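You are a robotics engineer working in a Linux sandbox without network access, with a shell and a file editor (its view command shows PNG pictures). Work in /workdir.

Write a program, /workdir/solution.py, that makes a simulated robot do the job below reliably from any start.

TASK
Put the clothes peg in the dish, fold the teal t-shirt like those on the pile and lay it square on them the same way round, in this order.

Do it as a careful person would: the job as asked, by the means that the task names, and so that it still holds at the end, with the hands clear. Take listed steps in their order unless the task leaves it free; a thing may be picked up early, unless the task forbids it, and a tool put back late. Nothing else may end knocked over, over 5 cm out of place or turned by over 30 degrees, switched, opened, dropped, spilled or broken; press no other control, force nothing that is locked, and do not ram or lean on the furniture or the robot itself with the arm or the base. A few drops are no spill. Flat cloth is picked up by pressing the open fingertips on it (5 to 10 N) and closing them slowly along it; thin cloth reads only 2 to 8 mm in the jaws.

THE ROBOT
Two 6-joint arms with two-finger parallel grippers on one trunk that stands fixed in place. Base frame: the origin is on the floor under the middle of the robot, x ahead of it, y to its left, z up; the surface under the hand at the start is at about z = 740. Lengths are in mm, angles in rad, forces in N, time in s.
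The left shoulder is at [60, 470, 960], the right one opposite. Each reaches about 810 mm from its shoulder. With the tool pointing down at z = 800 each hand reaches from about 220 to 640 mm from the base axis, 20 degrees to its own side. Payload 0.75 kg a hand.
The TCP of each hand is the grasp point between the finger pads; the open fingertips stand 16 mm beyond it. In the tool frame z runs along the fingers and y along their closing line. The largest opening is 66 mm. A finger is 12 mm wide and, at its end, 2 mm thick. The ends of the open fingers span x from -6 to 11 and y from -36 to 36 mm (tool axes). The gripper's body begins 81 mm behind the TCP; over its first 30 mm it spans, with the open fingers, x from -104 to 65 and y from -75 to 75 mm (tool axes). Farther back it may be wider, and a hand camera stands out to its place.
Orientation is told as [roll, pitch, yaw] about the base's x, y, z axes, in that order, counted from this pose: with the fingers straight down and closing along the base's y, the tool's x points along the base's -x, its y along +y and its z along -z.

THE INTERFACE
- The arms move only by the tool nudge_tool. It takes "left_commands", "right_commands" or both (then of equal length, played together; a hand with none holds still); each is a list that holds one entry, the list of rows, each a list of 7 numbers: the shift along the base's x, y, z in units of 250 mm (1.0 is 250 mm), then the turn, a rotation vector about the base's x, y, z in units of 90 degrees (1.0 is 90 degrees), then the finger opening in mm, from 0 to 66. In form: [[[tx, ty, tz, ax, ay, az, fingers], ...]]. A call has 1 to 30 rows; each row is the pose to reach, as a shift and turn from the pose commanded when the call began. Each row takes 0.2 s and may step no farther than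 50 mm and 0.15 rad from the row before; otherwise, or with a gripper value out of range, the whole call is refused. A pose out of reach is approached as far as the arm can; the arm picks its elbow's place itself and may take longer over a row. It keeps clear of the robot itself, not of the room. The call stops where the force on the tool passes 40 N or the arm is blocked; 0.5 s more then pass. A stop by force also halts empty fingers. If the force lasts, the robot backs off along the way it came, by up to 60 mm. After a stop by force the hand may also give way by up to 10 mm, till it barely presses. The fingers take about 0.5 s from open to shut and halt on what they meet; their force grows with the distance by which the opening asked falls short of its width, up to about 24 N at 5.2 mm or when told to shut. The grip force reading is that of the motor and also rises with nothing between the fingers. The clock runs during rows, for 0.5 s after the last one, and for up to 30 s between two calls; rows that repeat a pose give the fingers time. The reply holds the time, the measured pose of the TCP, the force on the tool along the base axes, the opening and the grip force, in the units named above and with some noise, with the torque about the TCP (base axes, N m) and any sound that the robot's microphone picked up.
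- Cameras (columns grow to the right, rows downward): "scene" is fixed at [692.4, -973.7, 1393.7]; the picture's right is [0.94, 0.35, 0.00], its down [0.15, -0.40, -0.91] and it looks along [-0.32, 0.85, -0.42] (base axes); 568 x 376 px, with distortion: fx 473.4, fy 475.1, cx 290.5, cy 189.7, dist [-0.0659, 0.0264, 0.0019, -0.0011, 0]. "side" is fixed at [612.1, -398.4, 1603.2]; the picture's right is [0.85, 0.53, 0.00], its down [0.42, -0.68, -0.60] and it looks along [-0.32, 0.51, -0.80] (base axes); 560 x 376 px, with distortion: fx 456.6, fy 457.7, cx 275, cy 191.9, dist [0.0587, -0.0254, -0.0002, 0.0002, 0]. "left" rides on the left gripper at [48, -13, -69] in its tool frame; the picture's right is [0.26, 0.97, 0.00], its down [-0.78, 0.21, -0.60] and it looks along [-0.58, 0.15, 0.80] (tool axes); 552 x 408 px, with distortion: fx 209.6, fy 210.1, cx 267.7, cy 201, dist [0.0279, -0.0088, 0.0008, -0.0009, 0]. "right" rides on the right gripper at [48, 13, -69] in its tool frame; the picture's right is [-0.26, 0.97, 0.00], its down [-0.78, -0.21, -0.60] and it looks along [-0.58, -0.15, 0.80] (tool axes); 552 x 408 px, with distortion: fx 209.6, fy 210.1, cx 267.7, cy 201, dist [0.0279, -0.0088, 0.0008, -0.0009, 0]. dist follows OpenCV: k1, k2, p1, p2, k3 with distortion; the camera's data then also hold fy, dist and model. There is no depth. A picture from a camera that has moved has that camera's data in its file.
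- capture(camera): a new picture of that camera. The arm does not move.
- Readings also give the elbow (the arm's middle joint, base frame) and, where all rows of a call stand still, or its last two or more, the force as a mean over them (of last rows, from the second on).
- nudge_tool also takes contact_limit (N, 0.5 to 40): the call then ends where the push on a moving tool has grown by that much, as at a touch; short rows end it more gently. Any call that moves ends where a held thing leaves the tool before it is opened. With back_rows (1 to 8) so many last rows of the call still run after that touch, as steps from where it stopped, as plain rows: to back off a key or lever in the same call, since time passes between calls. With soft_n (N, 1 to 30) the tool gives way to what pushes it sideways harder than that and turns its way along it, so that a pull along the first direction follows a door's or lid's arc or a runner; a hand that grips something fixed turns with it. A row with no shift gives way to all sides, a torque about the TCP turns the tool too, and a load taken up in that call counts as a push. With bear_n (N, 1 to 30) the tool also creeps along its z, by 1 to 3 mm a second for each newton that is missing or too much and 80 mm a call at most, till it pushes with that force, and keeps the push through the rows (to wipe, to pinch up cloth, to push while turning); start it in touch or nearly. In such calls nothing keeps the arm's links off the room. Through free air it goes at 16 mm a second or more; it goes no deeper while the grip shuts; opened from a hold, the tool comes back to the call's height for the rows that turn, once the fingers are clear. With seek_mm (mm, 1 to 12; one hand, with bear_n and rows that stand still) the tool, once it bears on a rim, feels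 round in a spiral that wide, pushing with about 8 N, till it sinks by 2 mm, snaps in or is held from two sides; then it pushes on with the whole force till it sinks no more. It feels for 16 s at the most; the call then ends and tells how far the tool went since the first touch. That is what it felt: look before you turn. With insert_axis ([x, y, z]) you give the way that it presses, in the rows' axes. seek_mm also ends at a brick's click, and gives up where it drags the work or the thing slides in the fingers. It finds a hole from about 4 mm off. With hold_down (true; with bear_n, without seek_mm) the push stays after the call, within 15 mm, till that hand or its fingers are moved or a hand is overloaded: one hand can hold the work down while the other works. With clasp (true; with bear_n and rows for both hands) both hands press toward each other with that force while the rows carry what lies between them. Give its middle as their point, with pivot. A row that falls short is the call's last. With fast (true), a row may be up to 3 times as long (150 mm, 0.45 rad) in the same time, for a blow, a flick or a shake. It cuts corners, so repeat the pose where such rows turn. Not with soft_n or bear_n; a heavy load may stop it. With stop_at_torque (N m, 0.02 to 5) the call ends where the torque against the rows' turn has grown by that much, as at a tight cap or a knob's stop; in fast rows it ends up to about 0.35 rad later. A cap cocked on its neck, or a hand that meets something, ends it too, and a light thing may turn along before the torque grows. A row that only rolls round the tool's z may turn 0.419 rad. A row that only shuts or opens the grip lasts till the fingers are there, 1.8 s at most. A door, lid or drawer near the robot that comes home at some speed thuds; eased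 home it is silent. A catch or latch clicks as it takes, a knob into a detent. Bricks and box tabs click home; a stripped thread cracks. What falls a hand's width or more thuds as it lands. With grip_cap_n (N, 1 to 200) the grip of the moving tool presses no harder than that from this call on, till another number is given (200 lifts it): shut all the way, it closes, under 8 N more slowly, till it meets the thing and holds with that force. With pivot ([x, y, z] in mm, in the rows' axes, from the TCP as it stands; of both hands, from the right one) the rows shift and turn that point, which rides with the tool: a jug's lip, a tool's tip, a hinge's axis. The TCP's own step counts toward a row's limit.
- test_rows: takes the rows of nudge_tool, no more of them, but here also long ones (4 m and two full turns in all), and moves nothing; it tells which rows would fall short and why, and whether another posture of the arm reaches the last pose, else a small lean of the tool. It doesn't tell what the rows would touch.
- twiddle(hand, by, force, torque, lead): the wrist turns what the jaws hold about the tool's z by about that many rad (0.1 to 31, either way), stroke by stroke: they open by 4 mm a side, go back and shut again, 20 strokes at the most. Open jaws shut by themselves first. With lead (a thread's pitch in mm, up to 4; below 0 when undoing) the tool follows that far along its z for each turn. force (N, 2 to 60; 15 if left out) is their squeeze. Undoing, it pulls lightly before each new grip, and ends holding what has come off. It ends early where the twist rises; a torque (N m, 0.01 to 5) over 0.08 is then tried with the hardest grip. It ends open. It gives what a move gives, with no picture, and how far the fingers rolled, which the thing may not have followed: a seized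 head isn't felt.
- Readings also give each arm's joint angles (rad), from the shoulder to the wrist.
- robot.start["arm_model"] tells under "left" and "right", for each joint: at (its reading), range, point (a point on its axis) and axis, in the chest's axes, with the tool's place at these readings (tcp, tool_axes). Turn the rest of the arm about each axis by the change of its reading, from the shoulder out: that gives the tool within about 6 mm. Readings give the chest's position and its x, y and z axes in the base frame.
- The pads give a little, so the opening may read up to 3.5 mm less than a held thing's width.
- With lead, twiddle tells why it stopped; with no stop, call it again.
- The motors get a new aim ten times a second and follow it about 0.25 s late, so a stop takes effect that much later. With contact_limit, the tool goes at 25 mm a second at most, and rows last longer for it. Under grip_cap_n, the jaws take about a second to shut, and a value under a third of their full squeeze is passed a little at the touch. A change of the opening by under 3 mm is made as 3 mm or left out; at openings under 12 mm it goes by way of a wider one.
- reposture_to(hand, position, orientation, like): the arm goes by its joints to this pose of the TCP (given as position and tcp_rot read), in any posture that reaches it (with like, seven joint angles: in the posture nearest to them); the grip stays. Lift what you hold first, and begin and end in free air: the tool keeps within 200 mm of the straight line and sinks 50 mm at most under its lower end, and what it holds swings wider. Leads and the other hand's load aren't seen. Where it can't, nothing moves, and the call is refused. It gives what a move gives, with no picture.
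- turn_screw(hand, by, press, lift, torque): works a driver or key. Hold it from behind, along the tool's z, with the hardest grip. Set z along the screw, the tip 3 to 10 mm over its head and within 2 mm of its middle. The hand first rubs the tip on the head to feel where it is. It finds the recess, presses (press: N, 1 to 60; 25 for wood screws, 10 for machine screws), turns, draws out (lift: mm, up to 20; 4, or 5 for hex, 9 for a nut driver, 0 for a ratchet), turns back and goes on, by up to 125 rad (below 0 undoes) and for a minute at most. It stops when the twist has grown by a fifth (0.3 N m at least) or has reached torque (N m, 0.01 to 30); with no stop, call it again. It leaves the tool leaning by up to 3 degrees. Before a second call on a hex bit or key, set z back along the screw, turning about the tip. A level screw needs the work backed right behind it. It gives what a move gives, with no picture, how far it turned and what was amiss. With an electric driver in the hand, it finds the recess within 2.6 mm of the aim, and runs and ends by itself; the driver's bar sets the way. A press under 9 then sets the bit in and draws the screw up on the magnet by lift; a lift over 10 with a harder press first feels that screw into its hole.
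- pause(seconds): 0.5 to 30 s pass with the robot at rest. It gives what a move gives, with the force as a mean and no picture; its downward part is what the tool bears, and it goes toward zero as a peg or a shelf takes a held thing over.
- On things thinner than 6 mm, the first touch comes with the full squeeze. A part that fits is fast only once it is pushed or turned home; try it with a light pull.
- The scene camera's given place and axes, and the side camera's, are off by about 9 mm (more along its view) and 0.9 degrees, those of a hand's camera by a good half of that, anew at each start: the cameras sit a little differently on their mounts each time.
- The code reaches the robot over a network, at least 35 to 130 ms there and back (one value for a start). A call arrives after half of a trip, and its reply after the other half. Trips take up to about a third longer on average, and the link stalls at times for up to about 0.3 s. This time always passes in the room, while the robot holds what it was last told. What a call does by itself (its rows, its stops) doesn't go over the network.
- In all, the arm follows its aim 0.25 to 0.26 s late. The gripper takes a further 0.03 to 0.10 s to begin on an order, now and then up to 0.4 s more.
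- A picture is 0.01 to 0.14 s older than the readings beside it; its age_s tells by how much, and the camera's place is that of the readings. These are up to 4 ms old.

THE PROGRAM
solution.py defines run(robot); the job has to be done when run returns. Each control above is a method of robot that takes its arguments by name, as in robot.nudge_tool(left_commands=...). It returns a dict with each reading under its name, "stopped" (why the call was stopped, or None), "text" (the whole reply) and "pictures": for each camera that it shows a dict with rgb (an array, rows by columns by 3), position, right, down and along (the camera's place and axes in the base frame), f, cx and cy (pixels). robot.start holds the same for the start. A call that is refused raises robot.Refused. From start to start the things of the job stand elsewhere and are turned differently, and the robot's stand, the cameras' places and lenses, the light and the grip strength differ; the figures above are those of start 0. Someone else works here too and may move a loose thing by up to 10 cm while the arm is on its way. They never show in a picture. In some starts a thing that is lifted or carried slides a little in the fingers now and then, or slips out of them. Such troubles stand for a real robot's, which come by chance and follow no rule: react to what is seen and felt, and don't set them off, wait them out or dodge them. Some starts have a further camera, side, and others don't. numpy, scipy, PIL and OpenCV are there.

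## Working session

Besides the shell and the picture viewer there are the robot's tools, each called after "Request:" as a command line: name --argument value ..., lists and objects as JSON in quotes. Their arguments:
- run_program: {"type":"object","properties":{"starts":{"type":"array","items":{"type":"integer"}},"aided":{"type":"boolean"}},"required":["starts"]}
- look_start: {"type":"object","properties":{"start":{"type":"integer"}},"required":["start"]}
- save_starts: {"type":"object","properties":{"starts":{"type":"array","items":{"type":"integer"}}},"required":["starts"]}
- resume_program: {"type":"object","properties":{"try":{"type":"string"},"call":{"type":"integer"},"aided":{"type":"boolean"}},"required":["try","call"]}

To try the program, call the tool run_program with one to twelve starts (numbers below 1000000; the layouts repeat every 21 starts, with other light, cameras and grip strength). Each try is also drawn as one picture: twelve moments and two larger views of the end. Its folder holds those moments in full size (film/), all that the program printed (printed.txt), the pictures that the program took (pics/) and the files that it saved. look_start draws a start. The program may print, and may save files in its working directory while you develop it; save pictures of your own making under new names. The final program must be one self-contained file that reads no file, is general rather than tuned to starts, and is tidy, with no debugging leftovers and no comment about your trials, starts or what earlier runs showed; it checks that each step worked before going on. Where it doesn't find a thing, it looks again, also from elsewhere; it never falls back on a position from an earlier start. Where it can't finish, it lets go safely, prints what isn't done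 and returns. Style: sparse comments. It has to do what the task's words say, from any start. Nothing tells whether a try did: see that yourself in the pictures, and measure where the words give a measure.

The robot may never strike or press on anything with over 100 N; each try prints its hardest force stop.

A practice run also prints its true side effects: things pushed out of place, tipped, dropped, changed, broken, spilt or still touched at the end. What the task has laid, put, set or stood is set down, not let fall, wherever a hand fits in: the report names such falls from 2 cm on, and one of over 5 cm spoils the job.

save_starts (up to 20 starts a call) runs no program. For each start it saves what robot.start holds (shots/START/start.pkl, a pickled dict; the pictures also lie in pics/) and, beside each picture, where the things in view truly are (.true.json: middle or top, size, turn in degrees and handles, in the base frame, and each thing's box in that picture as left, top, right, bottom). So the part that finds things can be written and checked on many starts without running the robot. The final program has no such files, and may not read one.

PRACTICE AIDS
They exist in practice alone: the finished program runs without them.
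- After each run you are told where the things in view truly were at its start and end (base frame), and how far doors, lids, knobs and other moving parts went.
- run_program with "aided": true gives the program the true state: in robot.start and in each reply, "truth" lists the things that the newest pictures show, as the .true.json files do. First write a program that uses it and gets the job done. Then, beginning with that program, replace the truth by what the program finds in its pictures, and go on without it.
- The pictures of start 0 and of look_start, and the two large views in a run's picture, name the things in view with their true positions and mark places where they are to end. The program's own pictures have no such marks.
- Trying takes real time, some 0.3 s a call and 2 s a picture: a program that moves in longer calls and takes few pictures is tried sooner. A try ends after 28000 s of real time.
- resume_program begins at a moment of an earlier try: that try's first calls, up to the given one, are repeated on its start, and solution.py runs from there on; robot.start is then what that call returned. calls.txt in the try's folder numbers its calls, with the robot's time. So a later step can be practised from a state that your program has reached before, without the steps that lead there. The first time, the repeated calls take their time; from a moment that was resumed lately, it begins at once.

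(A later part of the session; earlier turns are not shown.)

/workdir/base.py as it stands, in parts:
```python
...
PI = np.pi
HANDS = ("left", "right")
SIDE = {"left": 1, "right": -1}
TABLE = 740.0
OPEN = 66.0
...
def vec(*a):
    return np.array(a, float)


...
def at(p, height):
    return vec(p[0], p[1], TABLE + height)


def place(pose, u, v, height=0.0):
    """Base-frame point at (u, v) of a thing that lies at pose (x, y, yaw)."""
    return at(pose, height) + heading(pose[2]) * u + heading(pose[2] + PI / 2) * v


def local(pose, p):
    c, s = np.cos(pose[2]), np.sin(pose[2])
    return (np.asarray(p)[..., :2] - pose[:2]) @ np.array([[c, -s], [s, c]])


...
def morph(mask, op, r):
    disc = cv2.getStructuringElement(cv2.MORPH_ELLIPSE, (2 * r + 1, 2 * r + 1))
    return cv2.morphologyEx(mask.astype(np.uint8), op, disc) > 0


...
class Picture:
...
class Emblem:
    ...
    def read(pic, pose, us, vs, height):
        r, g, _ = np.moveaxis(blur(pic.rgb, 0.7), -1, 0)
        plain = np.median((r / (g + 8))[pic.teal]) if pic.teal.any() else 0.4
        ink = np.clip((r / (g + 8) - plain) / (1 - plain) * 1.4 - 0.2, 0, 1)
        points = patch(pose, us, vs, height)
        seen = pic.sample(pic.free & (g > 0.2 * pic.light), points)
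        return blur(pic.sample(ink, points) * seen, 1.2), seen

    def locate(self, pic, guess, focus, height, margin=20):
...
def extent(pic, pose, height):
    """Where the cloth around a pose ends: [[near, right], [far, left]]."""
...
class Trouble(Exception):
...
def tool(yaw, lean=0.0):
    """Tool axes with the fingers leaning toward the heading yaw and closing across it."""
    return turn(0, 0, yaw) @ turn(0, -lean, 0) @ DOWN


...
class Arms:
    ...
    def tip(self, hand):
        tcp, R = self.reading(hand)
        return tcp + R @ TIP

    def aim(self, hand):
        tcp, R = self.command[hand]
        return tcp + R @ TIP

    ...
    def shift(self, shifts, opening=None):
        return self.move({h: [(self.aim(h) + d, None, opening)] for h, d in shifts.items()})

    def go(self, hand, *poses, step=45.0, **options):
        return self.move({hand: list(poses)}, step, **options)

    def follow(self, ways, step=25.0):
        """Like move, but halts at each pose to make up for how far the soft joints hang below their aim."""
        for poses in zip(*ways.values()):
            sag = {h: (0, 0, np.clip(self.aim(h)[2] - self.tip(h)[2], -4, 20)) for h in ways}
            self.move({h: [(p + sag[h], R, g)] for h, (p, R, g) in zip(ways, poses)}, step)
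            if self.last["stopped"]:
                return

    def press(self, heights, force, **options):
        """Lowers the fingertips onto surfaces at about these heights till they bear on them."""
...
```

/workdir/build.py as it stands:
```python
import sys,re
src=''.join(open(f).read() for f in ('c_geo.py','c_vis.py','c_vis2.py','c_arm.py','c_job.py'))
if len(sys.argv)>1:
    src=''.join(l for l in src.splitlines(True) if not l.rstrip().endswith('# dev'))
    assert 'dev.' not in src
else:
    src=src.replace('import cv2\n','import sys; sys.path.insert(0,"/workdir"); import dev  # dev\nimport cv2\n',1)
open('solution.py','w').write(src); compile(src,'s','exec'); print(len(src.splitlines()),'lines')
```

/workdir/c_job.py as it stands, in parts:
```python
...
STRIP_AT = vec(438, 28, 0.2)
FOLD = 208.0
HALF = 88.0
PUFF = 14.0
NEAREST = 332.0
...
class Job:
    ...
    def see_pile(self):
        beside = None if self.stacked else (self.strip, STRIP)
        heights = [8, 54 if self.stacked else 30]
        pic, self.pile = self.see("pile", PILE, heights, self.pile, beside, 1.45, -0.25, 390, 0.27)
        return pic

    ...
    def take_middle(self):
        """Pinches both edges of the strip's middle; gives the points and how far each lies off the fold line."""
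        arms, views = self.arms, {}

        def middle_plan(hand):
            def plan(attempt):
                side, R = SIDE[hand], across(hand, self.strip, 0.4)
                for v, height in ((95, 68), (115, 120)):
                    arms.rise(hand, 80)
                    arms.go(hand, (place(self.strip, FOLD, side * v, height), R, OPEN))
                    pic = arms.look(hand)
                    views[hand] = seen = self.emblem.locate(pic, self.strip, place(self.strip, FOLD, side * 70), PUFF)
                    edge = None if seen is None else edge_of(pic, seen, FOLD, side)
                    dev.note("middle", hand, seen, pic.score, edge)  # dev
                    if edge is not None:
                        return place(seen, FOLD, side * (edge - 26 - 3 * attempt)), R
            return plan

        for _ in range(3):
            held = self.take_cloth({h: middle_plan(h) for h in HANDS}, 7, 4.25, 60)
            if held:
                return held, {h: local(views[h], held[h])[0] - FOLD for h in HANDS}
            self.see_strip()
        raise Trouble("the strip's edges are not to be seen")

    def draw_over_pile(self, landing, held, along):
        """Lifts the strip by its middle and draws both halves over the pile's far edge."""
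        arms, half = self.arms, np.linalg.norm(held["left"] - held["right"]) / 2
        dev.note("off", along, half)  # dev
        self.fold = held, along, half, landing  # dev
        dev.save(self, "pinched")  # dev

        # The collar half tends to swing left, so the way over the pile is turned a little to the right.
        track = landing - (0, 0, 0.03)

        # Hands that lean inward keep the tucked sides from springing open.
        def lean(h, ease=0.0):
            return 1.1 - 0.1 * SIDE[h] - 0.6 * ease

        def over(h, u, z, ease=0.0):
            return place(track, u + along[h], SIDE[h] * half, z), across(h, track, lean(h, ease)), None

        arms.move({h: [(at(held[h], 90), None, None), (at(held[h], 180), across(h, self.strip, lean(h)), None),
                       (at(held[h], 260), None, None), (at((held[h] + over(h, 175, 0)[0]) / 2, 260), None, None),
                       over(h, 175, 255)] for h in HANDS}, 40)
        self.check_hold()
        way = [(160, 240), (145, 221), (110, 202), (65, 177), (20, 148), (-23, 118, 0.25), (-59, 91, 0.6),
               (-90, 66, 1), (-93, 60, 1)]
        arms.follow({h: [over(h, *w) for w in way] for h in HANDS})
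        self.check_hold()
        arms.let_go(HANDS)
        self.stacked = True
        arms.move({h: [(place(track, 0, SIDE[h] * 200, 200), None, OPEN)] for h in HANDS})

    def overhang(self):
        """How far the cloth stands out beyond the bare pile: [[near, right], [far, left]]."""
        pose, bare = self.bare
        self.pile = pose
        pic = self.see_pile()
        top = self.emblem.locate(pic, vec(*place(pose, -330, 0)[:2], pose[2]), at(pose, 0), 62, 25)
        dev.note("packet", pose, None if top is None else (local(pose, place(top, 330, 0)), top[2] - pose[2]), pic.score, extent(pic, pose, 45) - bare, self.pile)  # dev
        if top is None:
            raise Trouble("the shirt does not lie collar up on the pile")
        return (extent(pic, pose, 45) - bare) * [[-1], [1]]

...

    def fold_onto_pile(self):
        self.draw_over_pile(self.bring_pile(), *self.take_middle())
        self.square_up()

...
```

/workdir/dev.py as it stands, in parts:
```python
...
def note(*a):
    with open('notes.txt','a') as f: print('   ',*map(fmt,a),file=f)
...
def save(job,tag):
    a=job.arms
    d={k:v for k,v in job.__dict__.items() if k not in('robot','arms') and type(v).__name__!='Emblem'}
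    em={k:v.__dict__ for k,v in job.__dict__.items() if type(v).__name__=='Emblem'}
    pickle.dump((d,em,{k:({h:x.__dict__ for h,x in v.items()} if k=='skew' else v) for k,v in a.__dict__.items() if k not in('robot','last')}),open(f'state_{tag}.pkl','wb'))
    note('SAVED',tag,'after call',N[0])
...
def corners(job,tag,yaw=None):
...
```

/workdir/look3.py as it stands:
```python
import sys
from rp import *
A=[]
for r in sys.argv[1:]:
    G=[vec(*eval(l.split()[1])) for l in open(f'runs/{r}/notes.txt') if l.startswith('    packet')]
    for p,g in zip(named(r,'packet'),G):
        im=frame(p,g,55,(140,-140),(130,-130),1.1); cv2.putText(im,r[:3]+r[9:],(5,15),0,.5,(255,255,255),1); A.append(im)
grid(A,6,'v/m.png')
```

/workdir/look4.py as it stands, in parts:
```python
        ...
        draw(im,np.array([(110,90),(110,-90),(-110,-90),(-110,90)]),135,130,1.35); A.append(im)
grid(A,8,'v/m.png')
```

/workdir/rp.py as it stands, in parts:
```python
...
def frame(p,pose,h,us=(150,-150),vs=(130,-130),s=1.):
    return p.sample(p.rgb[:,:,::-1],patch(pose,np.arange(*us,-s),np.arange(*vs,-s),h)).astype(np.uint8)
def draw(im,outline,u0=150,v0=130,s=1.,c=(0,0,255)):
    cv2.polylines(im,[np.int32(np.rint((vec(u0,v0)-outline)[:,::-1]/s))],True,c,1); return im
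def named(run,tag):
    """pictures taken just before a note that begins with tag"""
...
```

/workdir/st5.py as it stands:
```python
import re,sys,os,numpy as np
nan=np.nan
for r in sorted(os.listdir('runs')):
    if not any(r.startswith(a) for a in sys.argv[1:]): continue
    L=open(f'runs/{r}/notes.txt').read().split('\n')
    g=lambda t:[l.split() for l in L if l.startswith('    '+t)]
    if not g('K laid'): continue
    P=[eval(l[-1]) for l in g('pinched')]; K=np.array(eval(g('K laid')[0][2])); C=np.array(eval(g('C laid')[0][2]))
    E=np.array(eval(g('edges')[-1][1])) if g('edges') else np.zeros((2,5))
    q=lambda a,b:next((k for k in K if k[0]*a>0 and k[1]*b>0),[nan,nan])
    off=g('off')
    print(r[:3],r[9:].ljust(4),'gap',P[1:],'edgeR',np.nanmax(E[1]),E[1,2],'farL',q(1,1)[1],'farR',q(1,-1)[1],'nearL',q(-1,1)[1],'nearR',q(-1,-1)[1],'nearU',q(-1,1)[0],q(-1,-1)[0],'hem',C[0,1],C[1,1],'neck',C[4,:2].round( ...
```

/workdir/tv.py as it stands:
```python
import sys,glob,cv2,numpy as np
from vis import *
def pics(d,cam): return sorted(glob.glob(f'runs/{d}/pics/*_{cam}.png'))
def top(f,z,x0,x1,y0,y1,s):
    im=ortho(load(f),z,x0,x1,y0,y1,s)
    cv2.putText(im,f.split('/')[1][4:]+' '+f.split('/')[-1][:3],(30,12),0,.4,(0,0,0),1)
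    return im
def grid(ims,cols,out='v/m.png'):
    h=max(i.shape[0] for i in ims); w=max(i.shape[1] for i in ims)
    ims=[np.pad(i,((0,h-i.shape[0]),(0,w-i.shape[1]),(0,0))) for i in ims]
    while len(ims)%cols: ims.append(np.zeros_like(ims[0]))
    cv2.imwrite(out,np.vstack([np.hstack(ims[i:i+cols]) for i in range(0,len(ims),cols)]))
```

View /workdir/v/m.png

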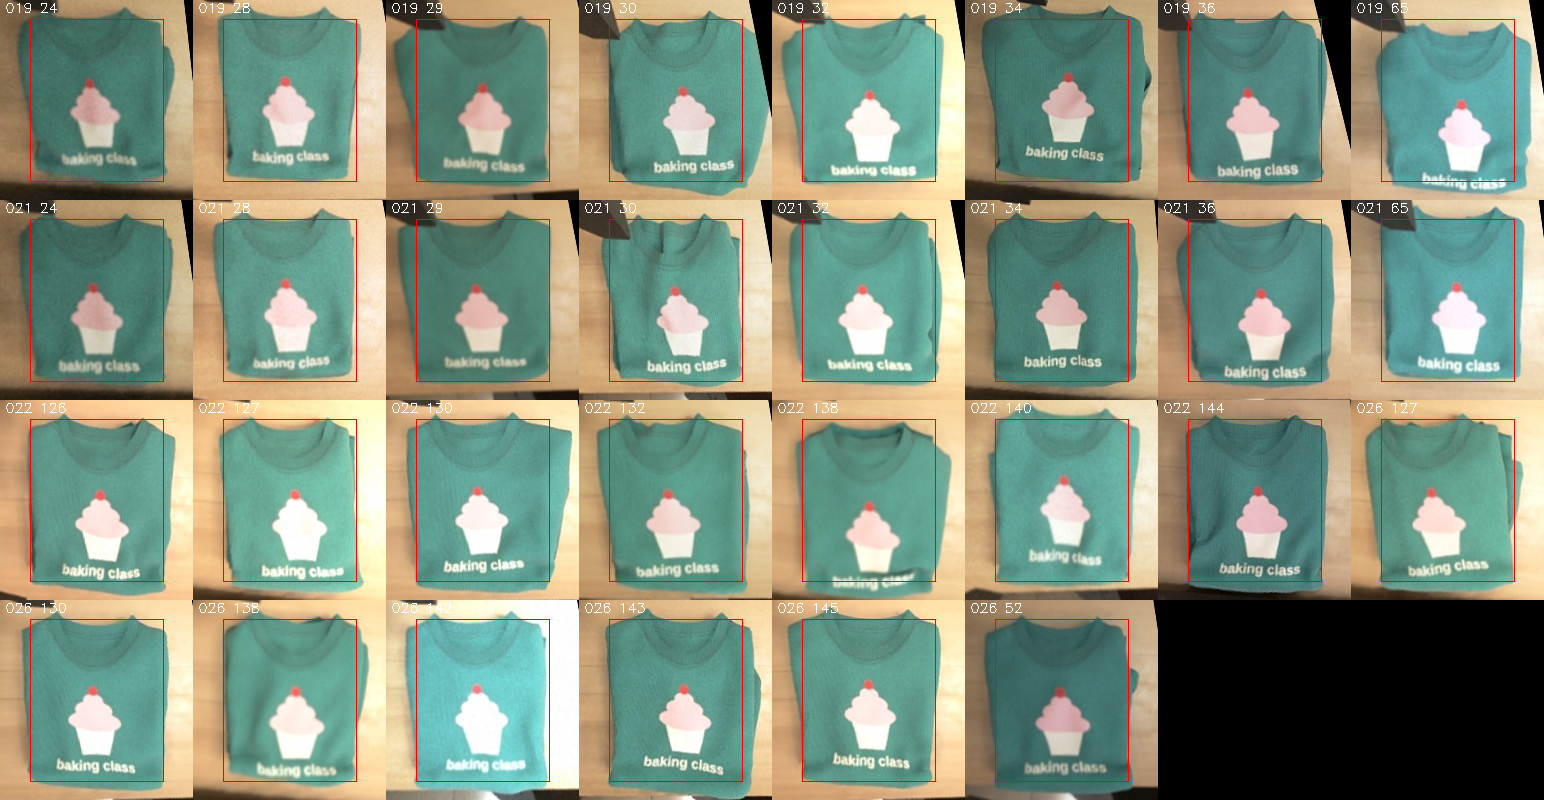

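```bash
cd /workdir && cat > st9.py <<'E'
import re,sys,os,numpy as np
from base import local,vec,place
R=[]
for r in sorted(os.listdir('runs')):
    if not any(r.startswith(a) for a in sys.argv[1:]): continue
    L=open(f'runs/{r}/notes.txt').read().split('\n')
    P=[l.split() for l in L if l.startswith('    packet')]; Cs=[l.split() for l in L if l.startswith(('    C laid','    C patted'))]; Ks=[l.split() for l in L if l.startswith(('    K laid','    K patted'))]
    for p,c,k in zip(P,Cs,Ks):
        if p[2]=='None': continue
        pose=vec(*eval(p[1])); (u,v),y=eval(p[2]); out=np.array(eval(p[4]),float); K=np.array(eval(k[2])); C=np.array(eval(c[2]))
        if not r.startswith(('019','021','022','026','028')) or len(p)<5: pass
        if abs(y-pose[2])<abs(y) or r[:3]<'029': y=y-pose[2] if 0 else y
        q=lambda a,b:next((x for x in K if x[0]*a>0 and x[1]*b>0),[np.nan]*2)
        R.append((r[:3]+r[9:],u,v,y,out[1,1],-out[0,1],q(1,1)[1],q(1,-1)[1],C[4,1],C[4,0]))
A=np.array([x[1:] for x in R],float); ok=~np.isnan(A).any(1); A=A[ok]
far=(A[:,5]+A[:,6])/2; neck=A[:,7]
for name,t in (('far',far),('neck',neck),('mid',(far+neck)/2)):
    for cols in ([1],[1,2],[3,4],[1,2,3,4]):
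        X=np.c_[A[:,cols],np.ones(len(A))]; w=np.linalg.lstsq(X,t,rcond=None)[0]
        print(name,cols,w.round(2),'sd',t.std().round(1),'->',(t-X@w).std().round(1))
print(len(A),A.mean(0).round(2),A.std(0).round(2))
E
python3 st9.py 021 022 026 028; grep -h "^    packet" runs/02[126]*/notes.txt | awk '{print $2,$3}' | head -30 | tr '\n' ' '
```

```text
far [1] [0.79 4.69] sd 9.8 -> 7.2
far [1, 2] [  0.42 101.81  -3.61] sd 9.8 -> 6.4
far [3, 4] [ 0.72 -0.54  3.94] sd 9.8 -> 6.7
far [1, 2, 3, 4] [ 0.51 79.35 -0.1  -0.55  5.11] sd 9.8 -> 5.2
neck [1] [1.29 6.35] sd 12.3 -> 5.7
neck [1, 2] [ 1.1  53.31  2.01] sd 12.3 -> 5.5
neck [3, 4] [ 1.33 -0.01 -5.65] sd 12.3 -> 8.1
neck [1, 2, 3, 4] [ 1.03 44.26  0.13 -0.08  2.4 ] sd 12.3 -> 5.4
mid [1] [1.04 5.52] sd 10.3 -> 5.5
mid [1, 2] [ 0.76 77.56 -0.8 ] sd 10.3 -> 5.0
mid [3, 4] [ 1.02 -0.27 -0.86] sd 10.3 -> 6.7
mid [1, 2, 3, 4] [ 7.700e-01  6.181e+01  1.000e-02 -3.200e-01  3.760e+00] sd 10.3 -> 4.4
27 [ 8.0100e+00  1.1200e+00  9.0000e-02  1.0220e+01  1.0670e+01  9.9040e+01
 -8.7890e+01  7.7900e+00  1.0307e+02] [ 4.3   8.39  0.04  6.94  7.26  8.48 13.45 12.25  6.12]
[316,225,0.02] [[10,-1.70],0.03] [363,224,-0.03] [[14,3.5],0.10] [346,244,-0.03] [[7.5,4.9],0.12] [343,239,-0.01] [[6.5,-3.1],0.15] [359,242,-0.02] [[7.3,6.8],0.10] [324,241,0.08] [[12,0.54],0.04] [352,238,0.00] [[6.6,-9.6],0.06] [362,241,0.03] [[12,-14],0.03] [365,238,0.04] [[2.1,-6.0],0.01] [332,222,0.12] [[4.9,-9.6],0.09] [360,244,-0.01] [[7.5,4.9],0.12] [360,244,-0.01] [[4.0,17],0.12] [354,239,-0.00] [[4.7,8.8],0.15] [329,234,0.12] [[-4.0,-0.30],0.07] [348,234,-0.03] [[16,-4.8],0.07] [310,231,0.08] [[10.0,-8.0],-0.00] [330,226,0.11] [[7.5,17],0.15] [357,247,-0.02] [[7.8,4.4],0.04] [324,223,0.11] [[14,-7.4],0.04] [342,233,-0.01] [[7.4,5.0],0.13] [354,251,0.00]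 [[4.7,-9.7],0.07] [354,251,0.00] [[4.4,-5.7],0.07] [355,241,-0.03] [[16,1.44],0.09] [334,231,0.01] [[5.8,2.6],0.10] 
```

```bash
cd /workdir && python3 - <<'E'
s=open('c_job.py').read()
s=s.replace("FOLD = 208.0\n","FOLD = 208.0\nSLANT = 2.5\n")
s=s.replace("return place(seen, FOLD, side * (edge - 26 - 3 * attempt)), R","return place(seen, FOLD - side * SLANT, side * (edge - 26 - 3 * attempt)), R")
s=s.replace("local(views[h], held[h])[0] - FOLD for h in HANDS}","local(views[h], held[h])[0] - FOLD + SIDE[h] * SLANT for h in HANDS}")
s=s.replace("        # The collar half tends to swing left, so the way over the pile is turned a little to the right.\n        track = landing - (0, 0, 0.03)\n","        # The hanging halves swing left, so the way over the pile is turned a little to the right.\n        track = landing - (0, 0, 0.02)\n")
s=s.replace("(-23, 118, 0.25), (-59, 91, 0.6),\n               (-90, 66, 1), (-93, 60, 1)]","(-24, 118, 0.25), (-61, 91, 0.6),\n               (-93, 66, 1), (-96, 60, 1)]")
a=s.index("    def overhang(self):"); b=s.index("    def fold_onto_pile")
s=s[:a]+'''    def inspect(self):
        """How far the collar lies left of the pile's middle, and the overhang: [[near, right], [far, left]]."""
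        pose, bare = self.bare
        self.pile = pose
        pic = self.see_pile()
        top = self.emblem.locate(pic, vec(*place(pose, -330, 0)[:2], pose[2]), at(pose, 0), 62, 25)
        dev.note("packet", pose, None if top is None else (local(pose, place(top, 330, 0)), top[2] - pose[2]), pic.score, extent(pic, pose, 45) - bare, self.pile)  # dev
        if top is None:
            raise Trouble("the shirt does not lie collar up on the pile")
        return local(pose, place(top, 415, 0))[1], (extent(pic, pose, 45) - bare) * [[-1], [1]]

    def stroke(self, way):
        """Presses on the collar half and turns it about the fold; the fingertips go that far to the left."""
        arms, pose = self.arms, self.bare[0]

        def spot(v, height):
            turned = (*place(pose, -100, 0)[:2], pose[2] + v / 150)
            return place(turned, 150, np.sign(way) * 35, height), tool(turned[2] + PI / 2), OPEN

        v = -way / 2
        arms.go("left", spot(v, 130), spot(v, 80))
        arms.press({"left": 50}, 6)
        height, goal = arms.aim("left")[2] - TABLE, local(pose, arms.tip("left"))[1] + way
        for _ in range(3):
            v += goal - local(pose, arms.tip("left"))[1]
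            if not arms.go("left", spot(v, height), step=6):
                break
        arms.shift({"left": (0, 0, 70)})

    def pat(self, side):
        """Pushes in what overhangs the pile at one shoulder."""
        arms, pose = self.arms, self.bare[0]
        R = tool(pose[2] - side * PI / 2)
        arms.go("left", *[(place(pose, 50, side * v, z), R, OPEN) for v, z in ((145, 150), (150, 40))])
        arms.follow({"left": [(place(pose, 50, side * v, 30), None, None) for v in (140, 101)]}, 15)
        arms.go("left", *[(place(pose, 50, side * v, z), None, None) for v, z in ((125, 35), (130, 150))])

    def square_up(self):
        off, out = self.inspect()
        dev.corners(self, "laid")  # dev
        dev.save(self, "laid")  # dev
        for _ in range(3):
            if abs(off) > 10:
                self.stroke(np.clip(-1.2 * off, -28, 28))
                off, out = self.inspect()
                dev.corners(self, "patted")  # dev
        for side, row in ((-1, 0), (1, 1)):
            if out[row, 1] > 15:
                self.pat(side)
                off, out = self.inspect()
                dev.corners(self, "patted")  # dev
        if out.max() > 30 or abs(off) > 30:
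            raise Trouble("the shirt does not lie square on the pile")

'''+s[b:]
open('c_job.py','w').write(s)
E
python3 build.py; cp solution.py base.py
```

```text
1277 lines
```

Request:
run_program --starts '[127,163,170,171,172,174,175,177]' --aided true

```text
start 127: the program ran to its end; ended at 225 s after 132 calls; force stops 0; side effects: none; picture: runs/029_start127/film.png
truly, at the start (base frame, mm): clothes peg middle [304.0, -147.0, 748.0], turned 124.0 degrees; class dish top [495.0, 460.0, 745.0], turned -90.0 degrees; teal t-shirt middle [418.0, 90.0, 742.0], its own corners (two of the hem, then the upper outer ends) [[187.0, 256.0, 742.0], [187.0, -77.0, 742.0], [533.0, -163.0, 743.0], [533.0, 342.0, 743.0]], the middle of its top edge [621.0, 90.0, 742.0], 100% lying open; folded teal t-shirt middle [309.0, 442.0, 771.0], turned -86.0 degrees; folded teal t-shirt middle [310.0, 447.0, 750.0], turned -89.0 degrees; napkin middle [390.0, -330.0, 755.0], its own corners [[386.0, -238.0, 741.0], [346.0, -324.0, 741.0], [384.0, -487.0, 741.0], [519.0, -301.0, 741.0]], 31% lying open; dish middle [495.0, 460.0, 755.0], turned -90.0 degrees
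truly, at the end (base frame, mm): clothes peg middle [487.0, 464.0, 753.0], turned 91.0 degrees; class dish top [493.0, 461.0, 745.0], turned -88.0 degrees; teal t-shirt middle [313.0, 460.0, 796.0], its own corners (two of the hem, then the upper outer ends) [[405.0, 484.0, 788.0], [408.0, 446.0, 787.0], [347.0, 518.0, 793.0], [390.0, 446.0, 801.0]], the middle of its top edge [422.0, 454.0, 783.0], 25% lying open; napkin middle [390.0, -330.0, 755.0], its own corners [[386.0, -238.0, 741.0], [346.0, -324.0, 741.0], [384.0, -487.0, 741.0], [519.0, -301.0, 741.0]], 31% lying open; flavour card middle [205.0, -410.0, 773.0], turned -90.0 degrees; iced petit four middle [227.0, -530.0, 764.0], turned -96.0 degrees; folded teal t-shirt middle [338.0, 443.0, 771.0], turned -94.0 degrees; folded teal t-shirt middle [334.0, 435.0, 750.0], turned -94.0 degrees; iced petit four middle [227.0, -607.0, 763.0], turned -92.0 degrees; dish middle [493.0, 461.0, 755.0], turned -88.0 degrees; sample plate middle [227.0, -645.0, 743.0], turned -90.0 degrees; door lever middle [-11.0, 672.0, 1021.0], turned to -0.0 degrees (shut 0.0, open 40.0); iced petit four middle [227.0, -684.0, 763.0], turned -86.0 degrees
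truly, parts that move: door lever turns from 0 (shut) to 40 (open) degrees: -0 at the start, -0 to -0 on the way, -0 at the end

start 163: the program ran to its end; ended at 204 s after 115 calls; force stops 0; side effects: none; picture: runs/029_start163/film.png
truly, at the start (base frame, mm): clothes peg middle [314.0, -108.0, 748.0], turned 164.0 degrees; class dish top [545.0, 460.0, 745.0], turned -90.0 degrees; teal t-shirt middle [468.0, 90.0, 742.0], its own corners (two of the hem, then the upper outer ends) [[237.0, 256.0, 742.0], [237.0, -77.0, 742.0], [583.0, -163.0, 743.0], [583.0, 342.0, 743.0]], the middle of its top edge [671.0, 90.0, 742.0], 100% lying open; folded teal t-shirt middle [351.0, 454.0, 771.0], turned -91.0 degrees; folded teal t-shirt middle [349.0, 456.0, 750.0], turned -93.0 degrees; dish middle [545.0, 460.0, 755.0], turned -90.0 degrees
truly, at the end (base frame, mm): clothes peg middle [543.0, 459.0, 753.0], turned 90.0 degrees; class dish top [546.0, 460.0, 745.0], turned -90.0 degrees; teal t-shirt middle [332.0, 457.0, 796.0], its own corners (two of the hem, then the upper outer ends) [[419.0, 479.0, 797.0], [420.0, 420.0, 786.0], [399.0, 437.0, 796.0], [375.0, 399.0, 808.0]], the middle of its top edge [448.0, 461.0, 783.0], 27% lying open; flavour card middle [255.0, -410.0, 773.0], turned -90.0 degrees; napkin middle [440.0, -330.0, 755.0], its own corners [[436.0, -238.0, 741.0], [396.0, -324.0, 741.0], [434.0, -487.0, 741.0], [569.0, -301.0, 741.0]], 31% lying open; iced petit four middle [277.0, -530.0, 764.0], turned -96.0 degrees; folded teal t-shirt middle [345.0, 454.0, 771.0], turned -91.0 degrees; folded teal t-shirt middle [345.0, 450.0, 750.0], turned -91.0 degrees; iced petit four middle [277.0, -607.0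, 763.0], turned -92.0 degrees; dish middle [546.0, 460.0, 755.0], turned -90.0 degrees; sample plate middle [277.0, -645.0, 743.0], turned -90.0 degrees; door lever middle [39.0, 672.0, 1021.0], turned to -0.0 degrees (shut 0.0, open 40.0); iced petit four middle [277.0, -684.0, 763.0], turned -86.0 degrees
truly, parts that move: door lever turns from 0 (shut) to 40 (open) degrees: -0 at the start, -0 to -0 on the way, -0 at the end

start 170: the program ran to its end; ended at 242 s after 137 calls; force stops 0; side effects: none; picture: runs/029_start170/film.png
truly, at the start (base frame, mm): clothes peg middle [289.0, -187.0, 748.0], turned 62.0 degrees; class dish top [545.0, 560.0, 745.0], turned -90.0 degrees; teal t-shirt middle [468.0, 190.0, 742.0], its own corners (two of the hem, then the upper outer ends) [[237.0, 356.0, 742.0], [237.0, 23.0, 742.0], [583.0, -63.0, 743.0], [583.0, 442.0, 743.0]], the middle of its top edge [671.0, 190.0, 742.0], 100% lying open; folded teal t-shirt middle [354.0, 548.0, 771.0], turned -87.0 degrees; napkin middle [440.0, -230.0, 755.0], its own corners [[436.0, -138.0, 741.0], [396.0, -224.0, 741.0], [434.0, -387.0, 741.0], [569.0, -201.0, 741.0]], 31% lying open; folded teal t-shirt middle [354.0, 553.0, 750.0], turned -90.0 degrees; flavour card middle [255.0, -310.0, 773.0], turned -90.0 degrees; dish middle [545.0, 560.0, 755.0], turned -90.0 degrees
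truly, at the end (base frame, mm): clothes peg middle [541.0, 558.0, 753.0], turned 89.0 degrees; class dish top [544.0, 560.0, 745.0], turned -90.0 degrees; teal t-shirt middle [352.0, 552.0, 798.0], its own corners (two of the hem, then the upper outer ends) [[436.0, 576.0, 789.0], [440.0, 558.0, 791.0], [415.0, 567.0, 800.0], [418.0, 542.0, 821.0]], the middle of its top edge [457.0, 551.0, 791.0], 25% lying open; flavour card middle [255.0, -310.0, 773.0], turned -90.0 degrees; iced petit four middle [277.0, -430.0, 764.0], turned -96.0 degrees; napkin middle [440.0, -230.0, 755.0], its own corners [[437.0, -138.0, 741.0], [396.0, -224.0, 741.0], [434.0, -387.0, 741.0], [569.0, -201.0, 741.0]], 31% lying open; iced petit four middle [277.0, -507.0, 763.0], turned -92.0 degrees; folded teal t-shirt middle [369.0, 545.0, 771.0], turned -89.0 degrees; sample plate middle [277.0, -545.0, 743.0], turned -90.0 degrees; iced petit four middle [277.0, -584.0, 763.0], turned -86.0 degrees; folded teal t-shirt middle [369.0, 541.0, 750.0], turned -89.0 degrees; dish middle [544.0, 560.0, 755.0], turned -90.0 degrees; door lever middle [39.0, 772.0, 1021.0], turned to -0.0 degrees (shut 0.0, open 40.0); iced petit four middle [277.0, -661.0, 763.0], turned -87.0 degrees; leaflet middle [718.0, -510.0, 873.0], turned -90.0 degrees
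truly, parts that move: door lever turns from 0 (shut) to 40 (open) degrees: -0 at the start, -0 to -0 on the way, -0 at the end

start 171: the program ran to its end; ended at 298 s after 176 calls; force stops 0; side effects: none; picture: runs/029_start171/film.png
truly, at the start (base frame, mm): clothes peg middle [244.0, -123.0, 748.0], turned 8.0 degrees; class dish top [495.0, 510.0, 745.0], turned -90.0 degrees; teal t-shirt middle [418.0, 140.0, 742.0], its own corners (two of the hem, then the upper outer ends) [[187.0, 306.0, 742.0], [187.0, -27.0, 742.0], [533.0, -113.0, 743.0], [533.0, 392.0, 743.0]], the middle of its top edge [621.0, 140.0, 742.0], 100% lying open; folded teal t-shirt middle [309.0, 528.0, 771.0], turned -93.0 degrees; dish middle [495.0, 510.0, 755.0], turned -90.0 degrees; folded teal t-shirt middle [307.0, 528.0, 750.0], turned -96.0 degrees; napkin middle [390.0, -280.0, 755.0], its own corners [[386.0, -188.0, 741.0], [346.0, -274.0, 741.0], [384.0, -437.0, 741.0], [519.0, -251.0, 741.0]], 31% lying open
truly, at the end (base frame, mm): clothes peg middle [498.0, 508.0, 753.0], turned -91.0 degrees; class dish top [495.0, 510.0, 745.0], turned -90.0 degrees; teal t-shirt middle [304.0, 542.0, 796.0], its own corners (two of the hem, then the upper outer ends) [[383.0, 582.0, 785.0], [362.0, 513.0, 785.0], [349.0, 548.0, 786.0], [366.0, 497.0, 791.0]], the middle of its top edge [428.0, 558.0, 783.0], 28% lying open; napkin middle [390.0, -280.0, 755.0], its own corners [[386.0, -188.0, 741.0], [346.0, -274.0, 741.0], [384.0, -437.0, 741.0], [519.0, -251.0, 741.0]], 31% lying open; flavour card middle [205.0, -360.0, 773.0], turned -90.0 degrees; iced petit four middle [227.0, -480.0, 764.0], turned -96.0 degrees; folded teal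 t-shirt middle [331.0, 537.0, 771.0], turned -89.0 degrees; iced petit four middle [227.0, -557.0, 763.0], turned -92.0 degrees; folded teal t-shirt middle [330.0, 532.0, 750.0], turned -89.0 degrees; dish middle [495.0, 510.0, 755.0], turned -90.0 degrees; sample plate middle [227.0, -595.0, 743.0], turned -90.0 degrees; iced petit four middle [227.0, -634.0, 763.0], turned -86.0 degrees; door lever middle [-11.0, 722.0, 1021.0], turned to -0.0 degrees (shut 0.0, open 40.0); leaflet middle [668.0, -560.0, 873.0], turned -90.0 degrees
truly, parts that move: door lever turns from 0 (shut) to 40 (open) degrees: -0 at the start, -0 to -0 on the way, -0 at the end

start 172: the program ran to its end; ended at 244 s after 143 calls; force stops 0; side effects: none; picture: runs/029_start172/film.png
truly, at the start (base frame, mm): clothes peg middle [334.0, -112.0, 748.0], turned 7.0 degrees; class dish top [545.0, 460.0, 745.0], turned -90.0 degrees; teal t-shirt middle [468.0, 90.0, 742.0], its own corners (two of the hem, then the upper outer ends) [[237.0, 257.0, 742.0], [237.0, -76.0, 742.0], [583.0, -162.0, 743.0], [583.0, 342.0, 743.0]], the middle of its top edge [671.0, 90.0, 742.0], 100% lying open; folded teal t-shirt middle [363.0, 433.0, 771.0], turned -85.0 degrees; folded teal t-shirt middle [364.0, 439.0, 750.0], turned -88.0 degrees; dish middle [545.0, 460.0, 755.0], turned -90.0 degrees; napkin middle [440.0, -330.0, 755.0], its own corners [[436.0, -238.0, 741.0], [396.0, -324.0, 741.0], [435.0, -487.0, 741.0], [569.0, -301.0, 741.0]], 31% lying open; flavour card middle [255.0, -410.0, 773.0], turned -90.0 degrees
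truly, at the end (base frame, mm): clothes peg middle [536.0, 459.0, 753.0], turned -88.0 degrees; class dish top [543.0, 461.0, 745.0], turned -89.0 degrees; teal t-shirt middle [348.0, 439.0, 795.0], its own corners (two of the hem, then the upper outer ends) [[429.0, 467.0, 791.0], [428.0, 372.0, 788.0], [400.0, 441.0, 787.0], [397.0, 388.0, 798.0]], the middle of its top edge [469.0, 439.0, 783.0], 29% lying open; flavour card middle [255.0, -410.0, 773.0], turned -90.0 degrees; napkin middle [440.0, -330.0, 755.0], its own corners [[436.0, -238.0, 741.0], [396.0, -324.0, 741.0], [435.0, -487.0, 741.0], [569.0, -301.0, 741.0]], 31% lying open; iced petit four middle [277.0, -530.0, 764.0], turned -96.0 degrees; folded teal t-shirt middle [367.0, 435.0, 771.0], turned -91.0 degrees; folded teal t-shirt middle [366.0, 429.0, 750.0], turned -91.0 degrees; iced petit four middle [277.0, -607.0, 763.0], turned -92.0 degrees; dish middle [543.0, 461.0, 755.0], turned -89.0 degrees; sample plate middle [277.0, -645.0, 743.0], turned -90.0 degrees; door lever middle [39.0, 672.0, 1021.0], turned to -0.0 degrees (shut 0.0, open 40.0); iced petit four middle [277.0, -684.0, 763.0], turned -86.0 degrees
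truly, parts that move: door lever turns from 0 (shut) to 40 (open) degrees: -0 at the start, -0 to -0 on the way, -0 at the end

start 174: the program ran to its end; ended at 243 s after 140 calls; force stops 0; side effects: none; picture: runs/029_start174/film.png
truly, at the start (base frame, mm): clothes peg middle [315.0, -189.0, 748.0], turned -23.0 degrees; class dish top [545.0, 460.0, 745.0], turned -90.0 degrees; teal t-shirt middle [468.0, 90.0, 742.0], its own corners (two of the hem, then the upper outer ends) [[237.0, 256.0, 742.0], [237.0, -77.0, 742.0], [583.0, -163.0, 743.0], [583.0, 342.0, 743.0]], the middle of its top edge [671.0, 90.0, 742.0], 100% lying open; folded teal t-shirt middle [360.0, 428.0, 771.0], turned -90.0 degrees; folded teal t-shirt middle [359.0, 430.0, 750.0], turned -93.0 degrees; napkin middle [440.0, -330.0, 755.0], its own corners [[436.0, -238.0, 741.0], [396.0, -324.0, 741.0], [434.0, -487.0, 741.0], [569.0, -301.0, 741.0]], 31% lying open; dish middle [545.0, 460.0, 755.0], turned -90.0 degrees; flavour card middle [255.0, -410.0, 773.0], turned -90.0 degrees
truly, at the end (base frame, mm): clothes peg middle [548.0, 460.0, 753.0], turned -91.0 degrees; class dish top [546.0, 460.0, 745.0], turned -90.0 degrees; teal t-shirt middle [334.0, 435.0, 796.0], its own corners (two of the hem, then the upper outer ends) [[424.0, 453.0, 787.0], [417.0, 353.0, 786.0], [392.0, 432.0, 796.0], [378.0, 379.0, 802.0]], the middle of its top edge [451.0, 435.0, 783.0], 28% lying open; flavour card middle [255.0, -410.0, 773.0], turned -90.0 degrees; napkin middle [440.0, -330.0, 755.0], its own corners [[436.0, -238.0, 741.0], [396.0, -324.0, 741.0], [434.0, -487.0, 741.0], [569.0, -301.0, 741.0]], 31% lying open; iced petit four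 middle [277.0, -530.0, 764.0], turned -96.0 degrees; folded teal t-shirt middle [355.0, 437.0, 771.0], turned -92.0 degrees; folded teal t-shirt middle [357.0, 424.0, 750.0], turned -94.0 degrees; iced petit four middle [277.0, -607.0, 763.0], turned -92.0 degrees; dish middle [546.0, 460.0, 755.0], turned -90.0 degrees; sample plate middle [277.0, -645.0, 743.0], turned -90.0 degrees; door lever middle [39.0, 672.0, 1021.0], turned to -0.0 degrees (shut 0.0, open 40.0); iced petit four middle [277.0, -684.0, 763.0], turned -86.0 degrees
truly, parts that move: door lever turns from 0 (shut) to 40 (open) degrees: -0 at the start, -0 to -0 on the way, -0 at the end

start 175: the program ran to its end; ended at 210 s after 115 calls; force stops 0; side effects: none; picture: runs/029_start175/film.png
truly, at the start (base frame, mm): clothes peg middle [334.0, -157.0, 748.0], turned 113.0 degrees; class dish top [545.0, 460.0, 745.0], turned -90.0 degrees; teal t-shirt middle [468.0, 90.0, 742.0], its own corners (two of the hem, then the upper outer ends) [[237.0, 256.0, 742.0], [237.0, -77.0, 742.0], [583.0, -163.0, 743.0], [583.0, 342.0, 743.0]], the middle of its top edge [671.0, 90.0, 742.0], 100% lying open; folded teal t-shirt middle [365.0, 445.0, 771.0], turned -86.0 degrees; folded teal t-shirt middle [366.0, 450.0, 750.0], turned -89.0 degrees; napkin middle [440.0, -330.0, 755.0], its own corners [[436.0, -238.0, 741.0], [396.0, -324.0, 741.0], [434.0, -487.0, 741.0], [569.0, -301.0, 741.0]], 31% lying open; dish middle [545.0, 460.0, 755.0], turned -90.0 degrees; flavour card middle [255.0, -410.0, 773.0], turned -90.0 degrees
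truly, at the end (base frame, mm): clothes peg middle [541.0, 467.0, 753.0], turned 91.0 degrees; class dish top [544.0, 460.0, 745.0], turned -89.0 degrees; teal t-shirt middle [342.0, 459.0, 797.0], its own corners (two of the hem, then the upper outer ends) [[415.0, 488.0, 787.0], [428.0, 434.0, 786.0], [384.0, 468.0, 791.0], [404.0, 410.0, 799.0]], the middle of its top edge [460.0, 460.0, 783.0], 27% lying open; flavour card middle [255.0, -410.0, 773.0], turned -90.0 degrees; napkin middle [440.0, -330.0, 755.0], its own corners [[436.0, -238.0, 741.0], [396.0, -324.0, 741.0], [434.0, -487.0, 741.0], [569.0, -301.0, 741.0]], 31% lying open; iced petit four middle [277.0, -530.0, 764.0], turned -96.0 degrees; folded teal t-shirt middle [360.0, 452.0, 771.0], turned -89.0 degrees; folded teal t-shirt middle [363.0, 448.0, 750.0], turned -89.0 degrees; iced petit four middle [277.0, -607.0, 763.0], turned -92.0 degrees; dish middle [544.0, 460.0, 755.0], turned -89.0 degrees; sample plate middle [277.0, -645.0, 743.0], turned -90.0 degrees; door lever middle [39.0, 672.0, 1021.0], turned to -0.0 degrees (shut 0.0, open 40.0); iced petit four middle [277.0, -684.0, 763.0], turned -86.0 degrees
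truly, parts that move: door lever turns from 0 (shut) to 40 (open) degrees: -0 at the start, -0 to -0 on the way, -0 at the end

start 177: the program ran to its end; ended at 249 s after 136 calls; force stops 0; side effects: none; picture: runs/029_start177/film.png
truly, at the start (base frame, mm): clothes peg middle [328.0, -193.0, 748.0], turned 7.0 degrees; class dish top [545.0, 460.0, 745.0], turned -90.0 degrees; teal t-shirt middle [468.0, 90.0, 742.0], its own corners (two of the hem, then the upper outer ends) [[237.0, 257.0, 742.0], [237.0, -76.0, 742.0], [583.0, -162.0, 743.0], [583.0, 342.0, 743.0]], the middle of its top edge [671.0, 90.0, 742.0], 100% lying open; folded teal t-shirt middle [350.0, 447.0, 771.0], turned -88.0 degrees; folded teal t-shirt middle [348.0, 451.0, 750.0], turned -91.0 degrees; napkin middle [440.0, -330.0, 755.0], its own corners [[436.0, -238.0, 741.0], [396.0, -324.0, 741.0], [435.0, -487.0, 741.0], [569.0, -301.0, 741.0]], 31% lying open; dish middle [545.0, 460.0, 755.0], turned -90.0 degrees; flavour card middle [255.0, -410.0, 773.0], turned -90.0 degrees
truly, at the end (base frame, mm): clothes peg middle [537.0, 458.0, 753.0], turned -91.0 degrees; class dish top [545.0, 460.0, 745.0], turned -89.0 degrees; teal t-shirt middle [320.0, 451.0, 795.0], its own corners (two of the hem, then the upper outer ends) [[406.0, 483.0, 791.0], [413.0, 424.0, 786.0], [383.0, 450.0, 787.0], [378.0, 400.0, 799.0]], the middle of its top edge [436.0, 467.0, 783.0], 27% lying open; flavour card middle [255.0, -410.0, 773.0], turned -90.0 degrees; napkin middle [440.0, -330.0, 755.0], its own corners [[436.0, -238.0, 741.0], [396.0, -324.0, 741.0], [435.0, -487.0, 741.0], [569.0, -301.0, 741.0]], 31% lying open; iced petit four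 middle [277.0, -530.0, 764.0], turned -96.0 degrees; folded teal t-shirt middle [339.0, 453.0, 771.0], turned -85.0 degrees; folded teal t-shirt middle [343.0, 451.0, 750.0], turned -86.0 degrees; iced petit four middle [277.0, -607.0, 763.0], turned -92.0 degrees; dish middle [545.0, 460.0, 755.0], turned -89.0 degrees; door lever middle [39.0, 672.0, 1021.0], turned to -0.0 degrees (shut 0.0, open 40.0); sample plate middle [277.0, -645.0, 743.0], turned -90.0 degrees; iced petit four middle [277.0, -684.0, 763.0], turned -86.0 degrees
truly, parts that move: door lever turns from 0 (shut) to 40 (open) degrees: -0 at the start, -0 to -0 on the way, -0 at the end
```

```bash
cd /workdir; cat runs/029_*/printed.txt; python3 st5.py 029; for r in runs/029_*; do echo "${r:14} $(grep -c 'stroke<' $r/notes.txt)s $(grep -c '\] pat<' $r/notes.txt)p $(grep -E '^    packet' $r/notes.txt | awk '{printf "%s%s ", $3,$5}') END $(grep 'K end' $r/notes.txt | awk '{print $3}') $(grep 'C end' $r/notes.txt | awk '{print $3}' | sed 's/.*,\[//')"; done; python3 - <<'E'
import re
s=open('/workdir/look3.py').read()
s=s.replace("frame(p,g,55,(140,-140),(130,-130),1.1);","frame(p,g,48,(135,-135),(130,-130),1.35); draw(im,np.array([(110,90),(110,-90),(-110,-90),(-110,90)]),135,130,1.35);").replace("grid(A,6","grid(A,8")
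open('/workdir/look3.py','w').write(s)
E
python3 look3.py $(ls runs | grep ^029)
```

```text
029 127  gap [[4.5, 3.4], [6.4, 6.6]] edgeR 87.0 82.0 farL 97 farR -69 nearL 74 nearR -86 nearU -120 -105 hem 34.0 1.42 neck [88.  2.] 0.19 -0.72 53
029 163  gap [[3.3, 3.0], [7.4, 6.7]] edgeR 86.0 85.0 farL 86 farR -97 nearL 85 nearR -81 nearU -104 -114 hem 17.0 -42.0 neck [102.  -1.] 0.84 -1.88 57
029 170  gap [[4.3, 3.1], [7.0, 5.5]] edgeR 93.0 82.0 farL 95 farR -67 nearL 75 nearR -89 nearU -116 -99 hem 23.0 4.7 neck [90. -3.] -0.82 2.9 57
029 171  gap [[3.2, 3.1], [6.3, 6.1]] edgeR 90.0 88.0 farL 106 farR -74 nearL 77 nearR -83 nearU -109 -110 hem 38.0 -20.0 neck [99. 23.] 0.14 0.39 55
029 172  gap [[3.5, 3.5], [6.6, 5.3]] edgeR 94.0 92.0 farL 92 farR -84 nearL 92 nearR -87 nearU -107 -110 hem 32.0 -65.0 neck [104.   6.] 0.70 -1.72 63
029 174  gap [[3.4, 3.1], [7.1, 6.1]] edgeR 83 82 farL 81 farR -94 nearL 77 nearR -88 nearU -104 -107 hem 10.0 -86.0 neck [97. -7.] -1.51 -1.23 56
029 175  gap [[4.5, 3.1], [4.5, 5.9]] edgeR 86.0 82.0 farL 95 farR -93 nearL 80 nearR -75 nearU -106 -111 hem 27.0 -28.0 neck [102.  -3.] -0.69 -2.9 54
029 177  gap [[3.6, 3.8], [7.5, 6.4]] edgeR 87.0 86.0 farL 85 farR -94 nearL 71 nearR -86 nearU -110 -118 hem 16.0 -43.0 neck [99. -3.] 2.4 -0.35 58
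127 5s 2p [[-0.24,-8.0],-0.03][[-24,4.0],[-2.0,8.0]] [[-2.00,-0.09],0.04][[-28,6.0],[-2.0,16]] [[-2.00,-0.09],0.04][[-28,6.0],[-2.0,16]]  END [[-109,-79],[90,-63],[72,112],[-129,80]] 83,17,43]]
163 0s 0p [[8.1,-3.8],0.03][[-14,-10],[14,0.00]]  END [[91,-88],[99,95],[-106,91],[-112,-76]] 103,8.8,43]]
170 0s 0p [[4.5,-3.4],0.13][[-16,-4.0],[2.0,4.0]]  END [[-100,-82],[99,-60],[82,101],[-117,83]] 88,4.5,51]]
171 10s 0p [[3.3,6.4],0.12][[-26,0.00],[6.0,14]] [[3.8,-8.1],-0.03][[-26,-6.0],[4.0,4.0]] [[4.0,0.18],0.04][[-26,-4.0],[6.0,10]]  END [[-116,-79],[92,-80],[83,106],[-115,83]] 97,19,43]]
172 5s 0p [[3.7,4.3],0.07][[-20,-4.0],[12,6.0]] [[4.0,-4.0],-0.00][[-22,-8.0],[10,4.0]]  END [[94,-84],[102,89],[-106,98],[-114,-82]] 102,5.8,43]]
174 0s 2p [[2.4,-5.8],0.07][[-16,-24],[6.0,-4.0]] [[-0.21,1.99],0.10][[-20,-20],[4.0,2.0]]  END [[90,-85],[95,88],[-107,84],[-108,-83]] 96,1.35,43]]
175 0s 0p [[4.3,-5.8],0.04][[-14,-4.0],[6.0,6.0]]  END [[-111,-69],[96,-85],[89,102],[-109,86]] 100,6.3,43]]
177 0s 0p [[2.3,-5.9],0.04][[-20,-8.0],[8.0,-4.0]]  END [[-118,-81],[92,-85],[92,93],[-113,76]] 98,5.5,43]]
```

View /workdir/v/m.png

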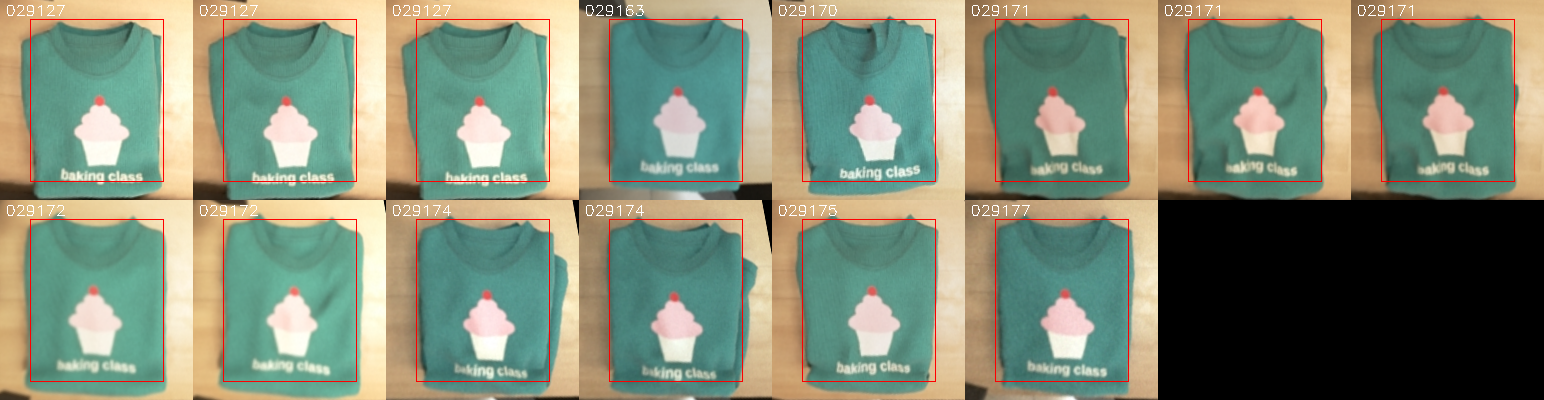

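```bash
cd /workdir && cat > look5.py <<'E'
import sys,os
from rp import *
A=[]
for r in sys.argv[1:]:
    A.append(frame(named(r,'strip')[-1],vec(438,28,.2),4,(250,-250),(140,-140),1.3))
    F=sorted(glob.glob(f'runs/{r}/film/*.png'))
    for t in ('laid','end'):
        im=cv2.imread(f'runs/{r}/snap_{t}.png'); p=Picture.__new__(Picture)
        b,g,R=np.moveaxis(im.astype(float),-1,0); m=morph((g>1.25*R)&(g>.92*b),cv2.MORPH_OPEN,3); y,x=np.nonzero(m); x,y=int(np.median(x)),int(np.median(y))
        A.append(cv2.resize(im[max(y-60,0):y+60,max(x-75,0):x+75],None,fx=3.2,fy=3.2,interpolation=cv2.INTER_CUBIC))
W=[np.hstack([np.pad(i,((0,385-i.shape[0]),(0,0),(0,0))) for i in A[k:k+3]]) for k in range(0,len(A),3)]
w=max(i.shape[1] for i in W); cv2.imwrite('v/m.png',np.vstack([np.pad(i,((0,0),(0,w-i.shape[1]),(0,0))) for i in W]))
E
python3 look5.py 029_start170 029_start174; for k in 170 174; do grep -E "^    (edges|TRUE strip shirt|middle|off|C laid)" runs/029_start$k/notes.txt | cut -c1-150; done;  grep -E "^    (edges|TRUE strip shirt|middle|off|C laid|pinched)" runs/021_start30/notes.txt | cut -c1-150
```

```text
    edges [[101,96,92,89,nan],[68,76,82,86,93]]
    TRUE strip shirt [[223,7.0,742],[237,-14,742],[573,106,741],[582,-15,746]] neck [646,63,742] top 765
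    middle left [235,-14,0.14] 0.96 87
    middle right [234,-23,0.18] 1.00 77
    off left:-0.82 right:2.9 57
    C laid [[68,23,49],[72,4.7,52],[47,14,60],[50,-12,82],[90,-2.6,52]] 829 [66,66] [[365,244,1.00],[365,247,-1.00]]
    edges [[97,91,89,86,90],[81,80,82,80,83]]
    TRUE strip shirt [[223,12,742],[232,-26,742],[538,102,741],[578,-8.0,746]] neck [646,70,742] top 768
    middle left [228,-3.6,0.12] 0.99 79
    middle right [230,-11,0.15] 1.00 80
    off left:-1.51 right:-1.23 56
    C laid [[70,10,47],[69,-86,46],[38,-11,56],[25,-65,61],[97,-7.3,43]] 822 [66,66] [[352,238,-1.00],[351,240,-3.0]]
    pinched left:[633,180,740] right:[301,-41,740] [] [3.9,3.5]
    pinched right:[283,33,740] [] [3.9,3.1]
    edges [[90,88,88,90,nan],[84,80,80,78,76]]
    TRUE strip shirt [[220,22,742],[228,-24,742],[528,104,741],[575,-9.0,746]] neck [643,63,742] top 767
    middle left [439,23,740] 0.08 0.94 84
    middle right [437,28,740] 0.12 0.98 78
    pinched left:[434,87,740] right:[444,-27,740] [] [6.2,4.7]
    off left:0.13 right:-0.39 57
    C laid [[94,1.64,49],[87,-44,46],[45,-9.2,58],[52,-43,74],[106,6.8,61]] 824 [66,66] [[344,242,-1.00],[344,244,-3.0]]
```

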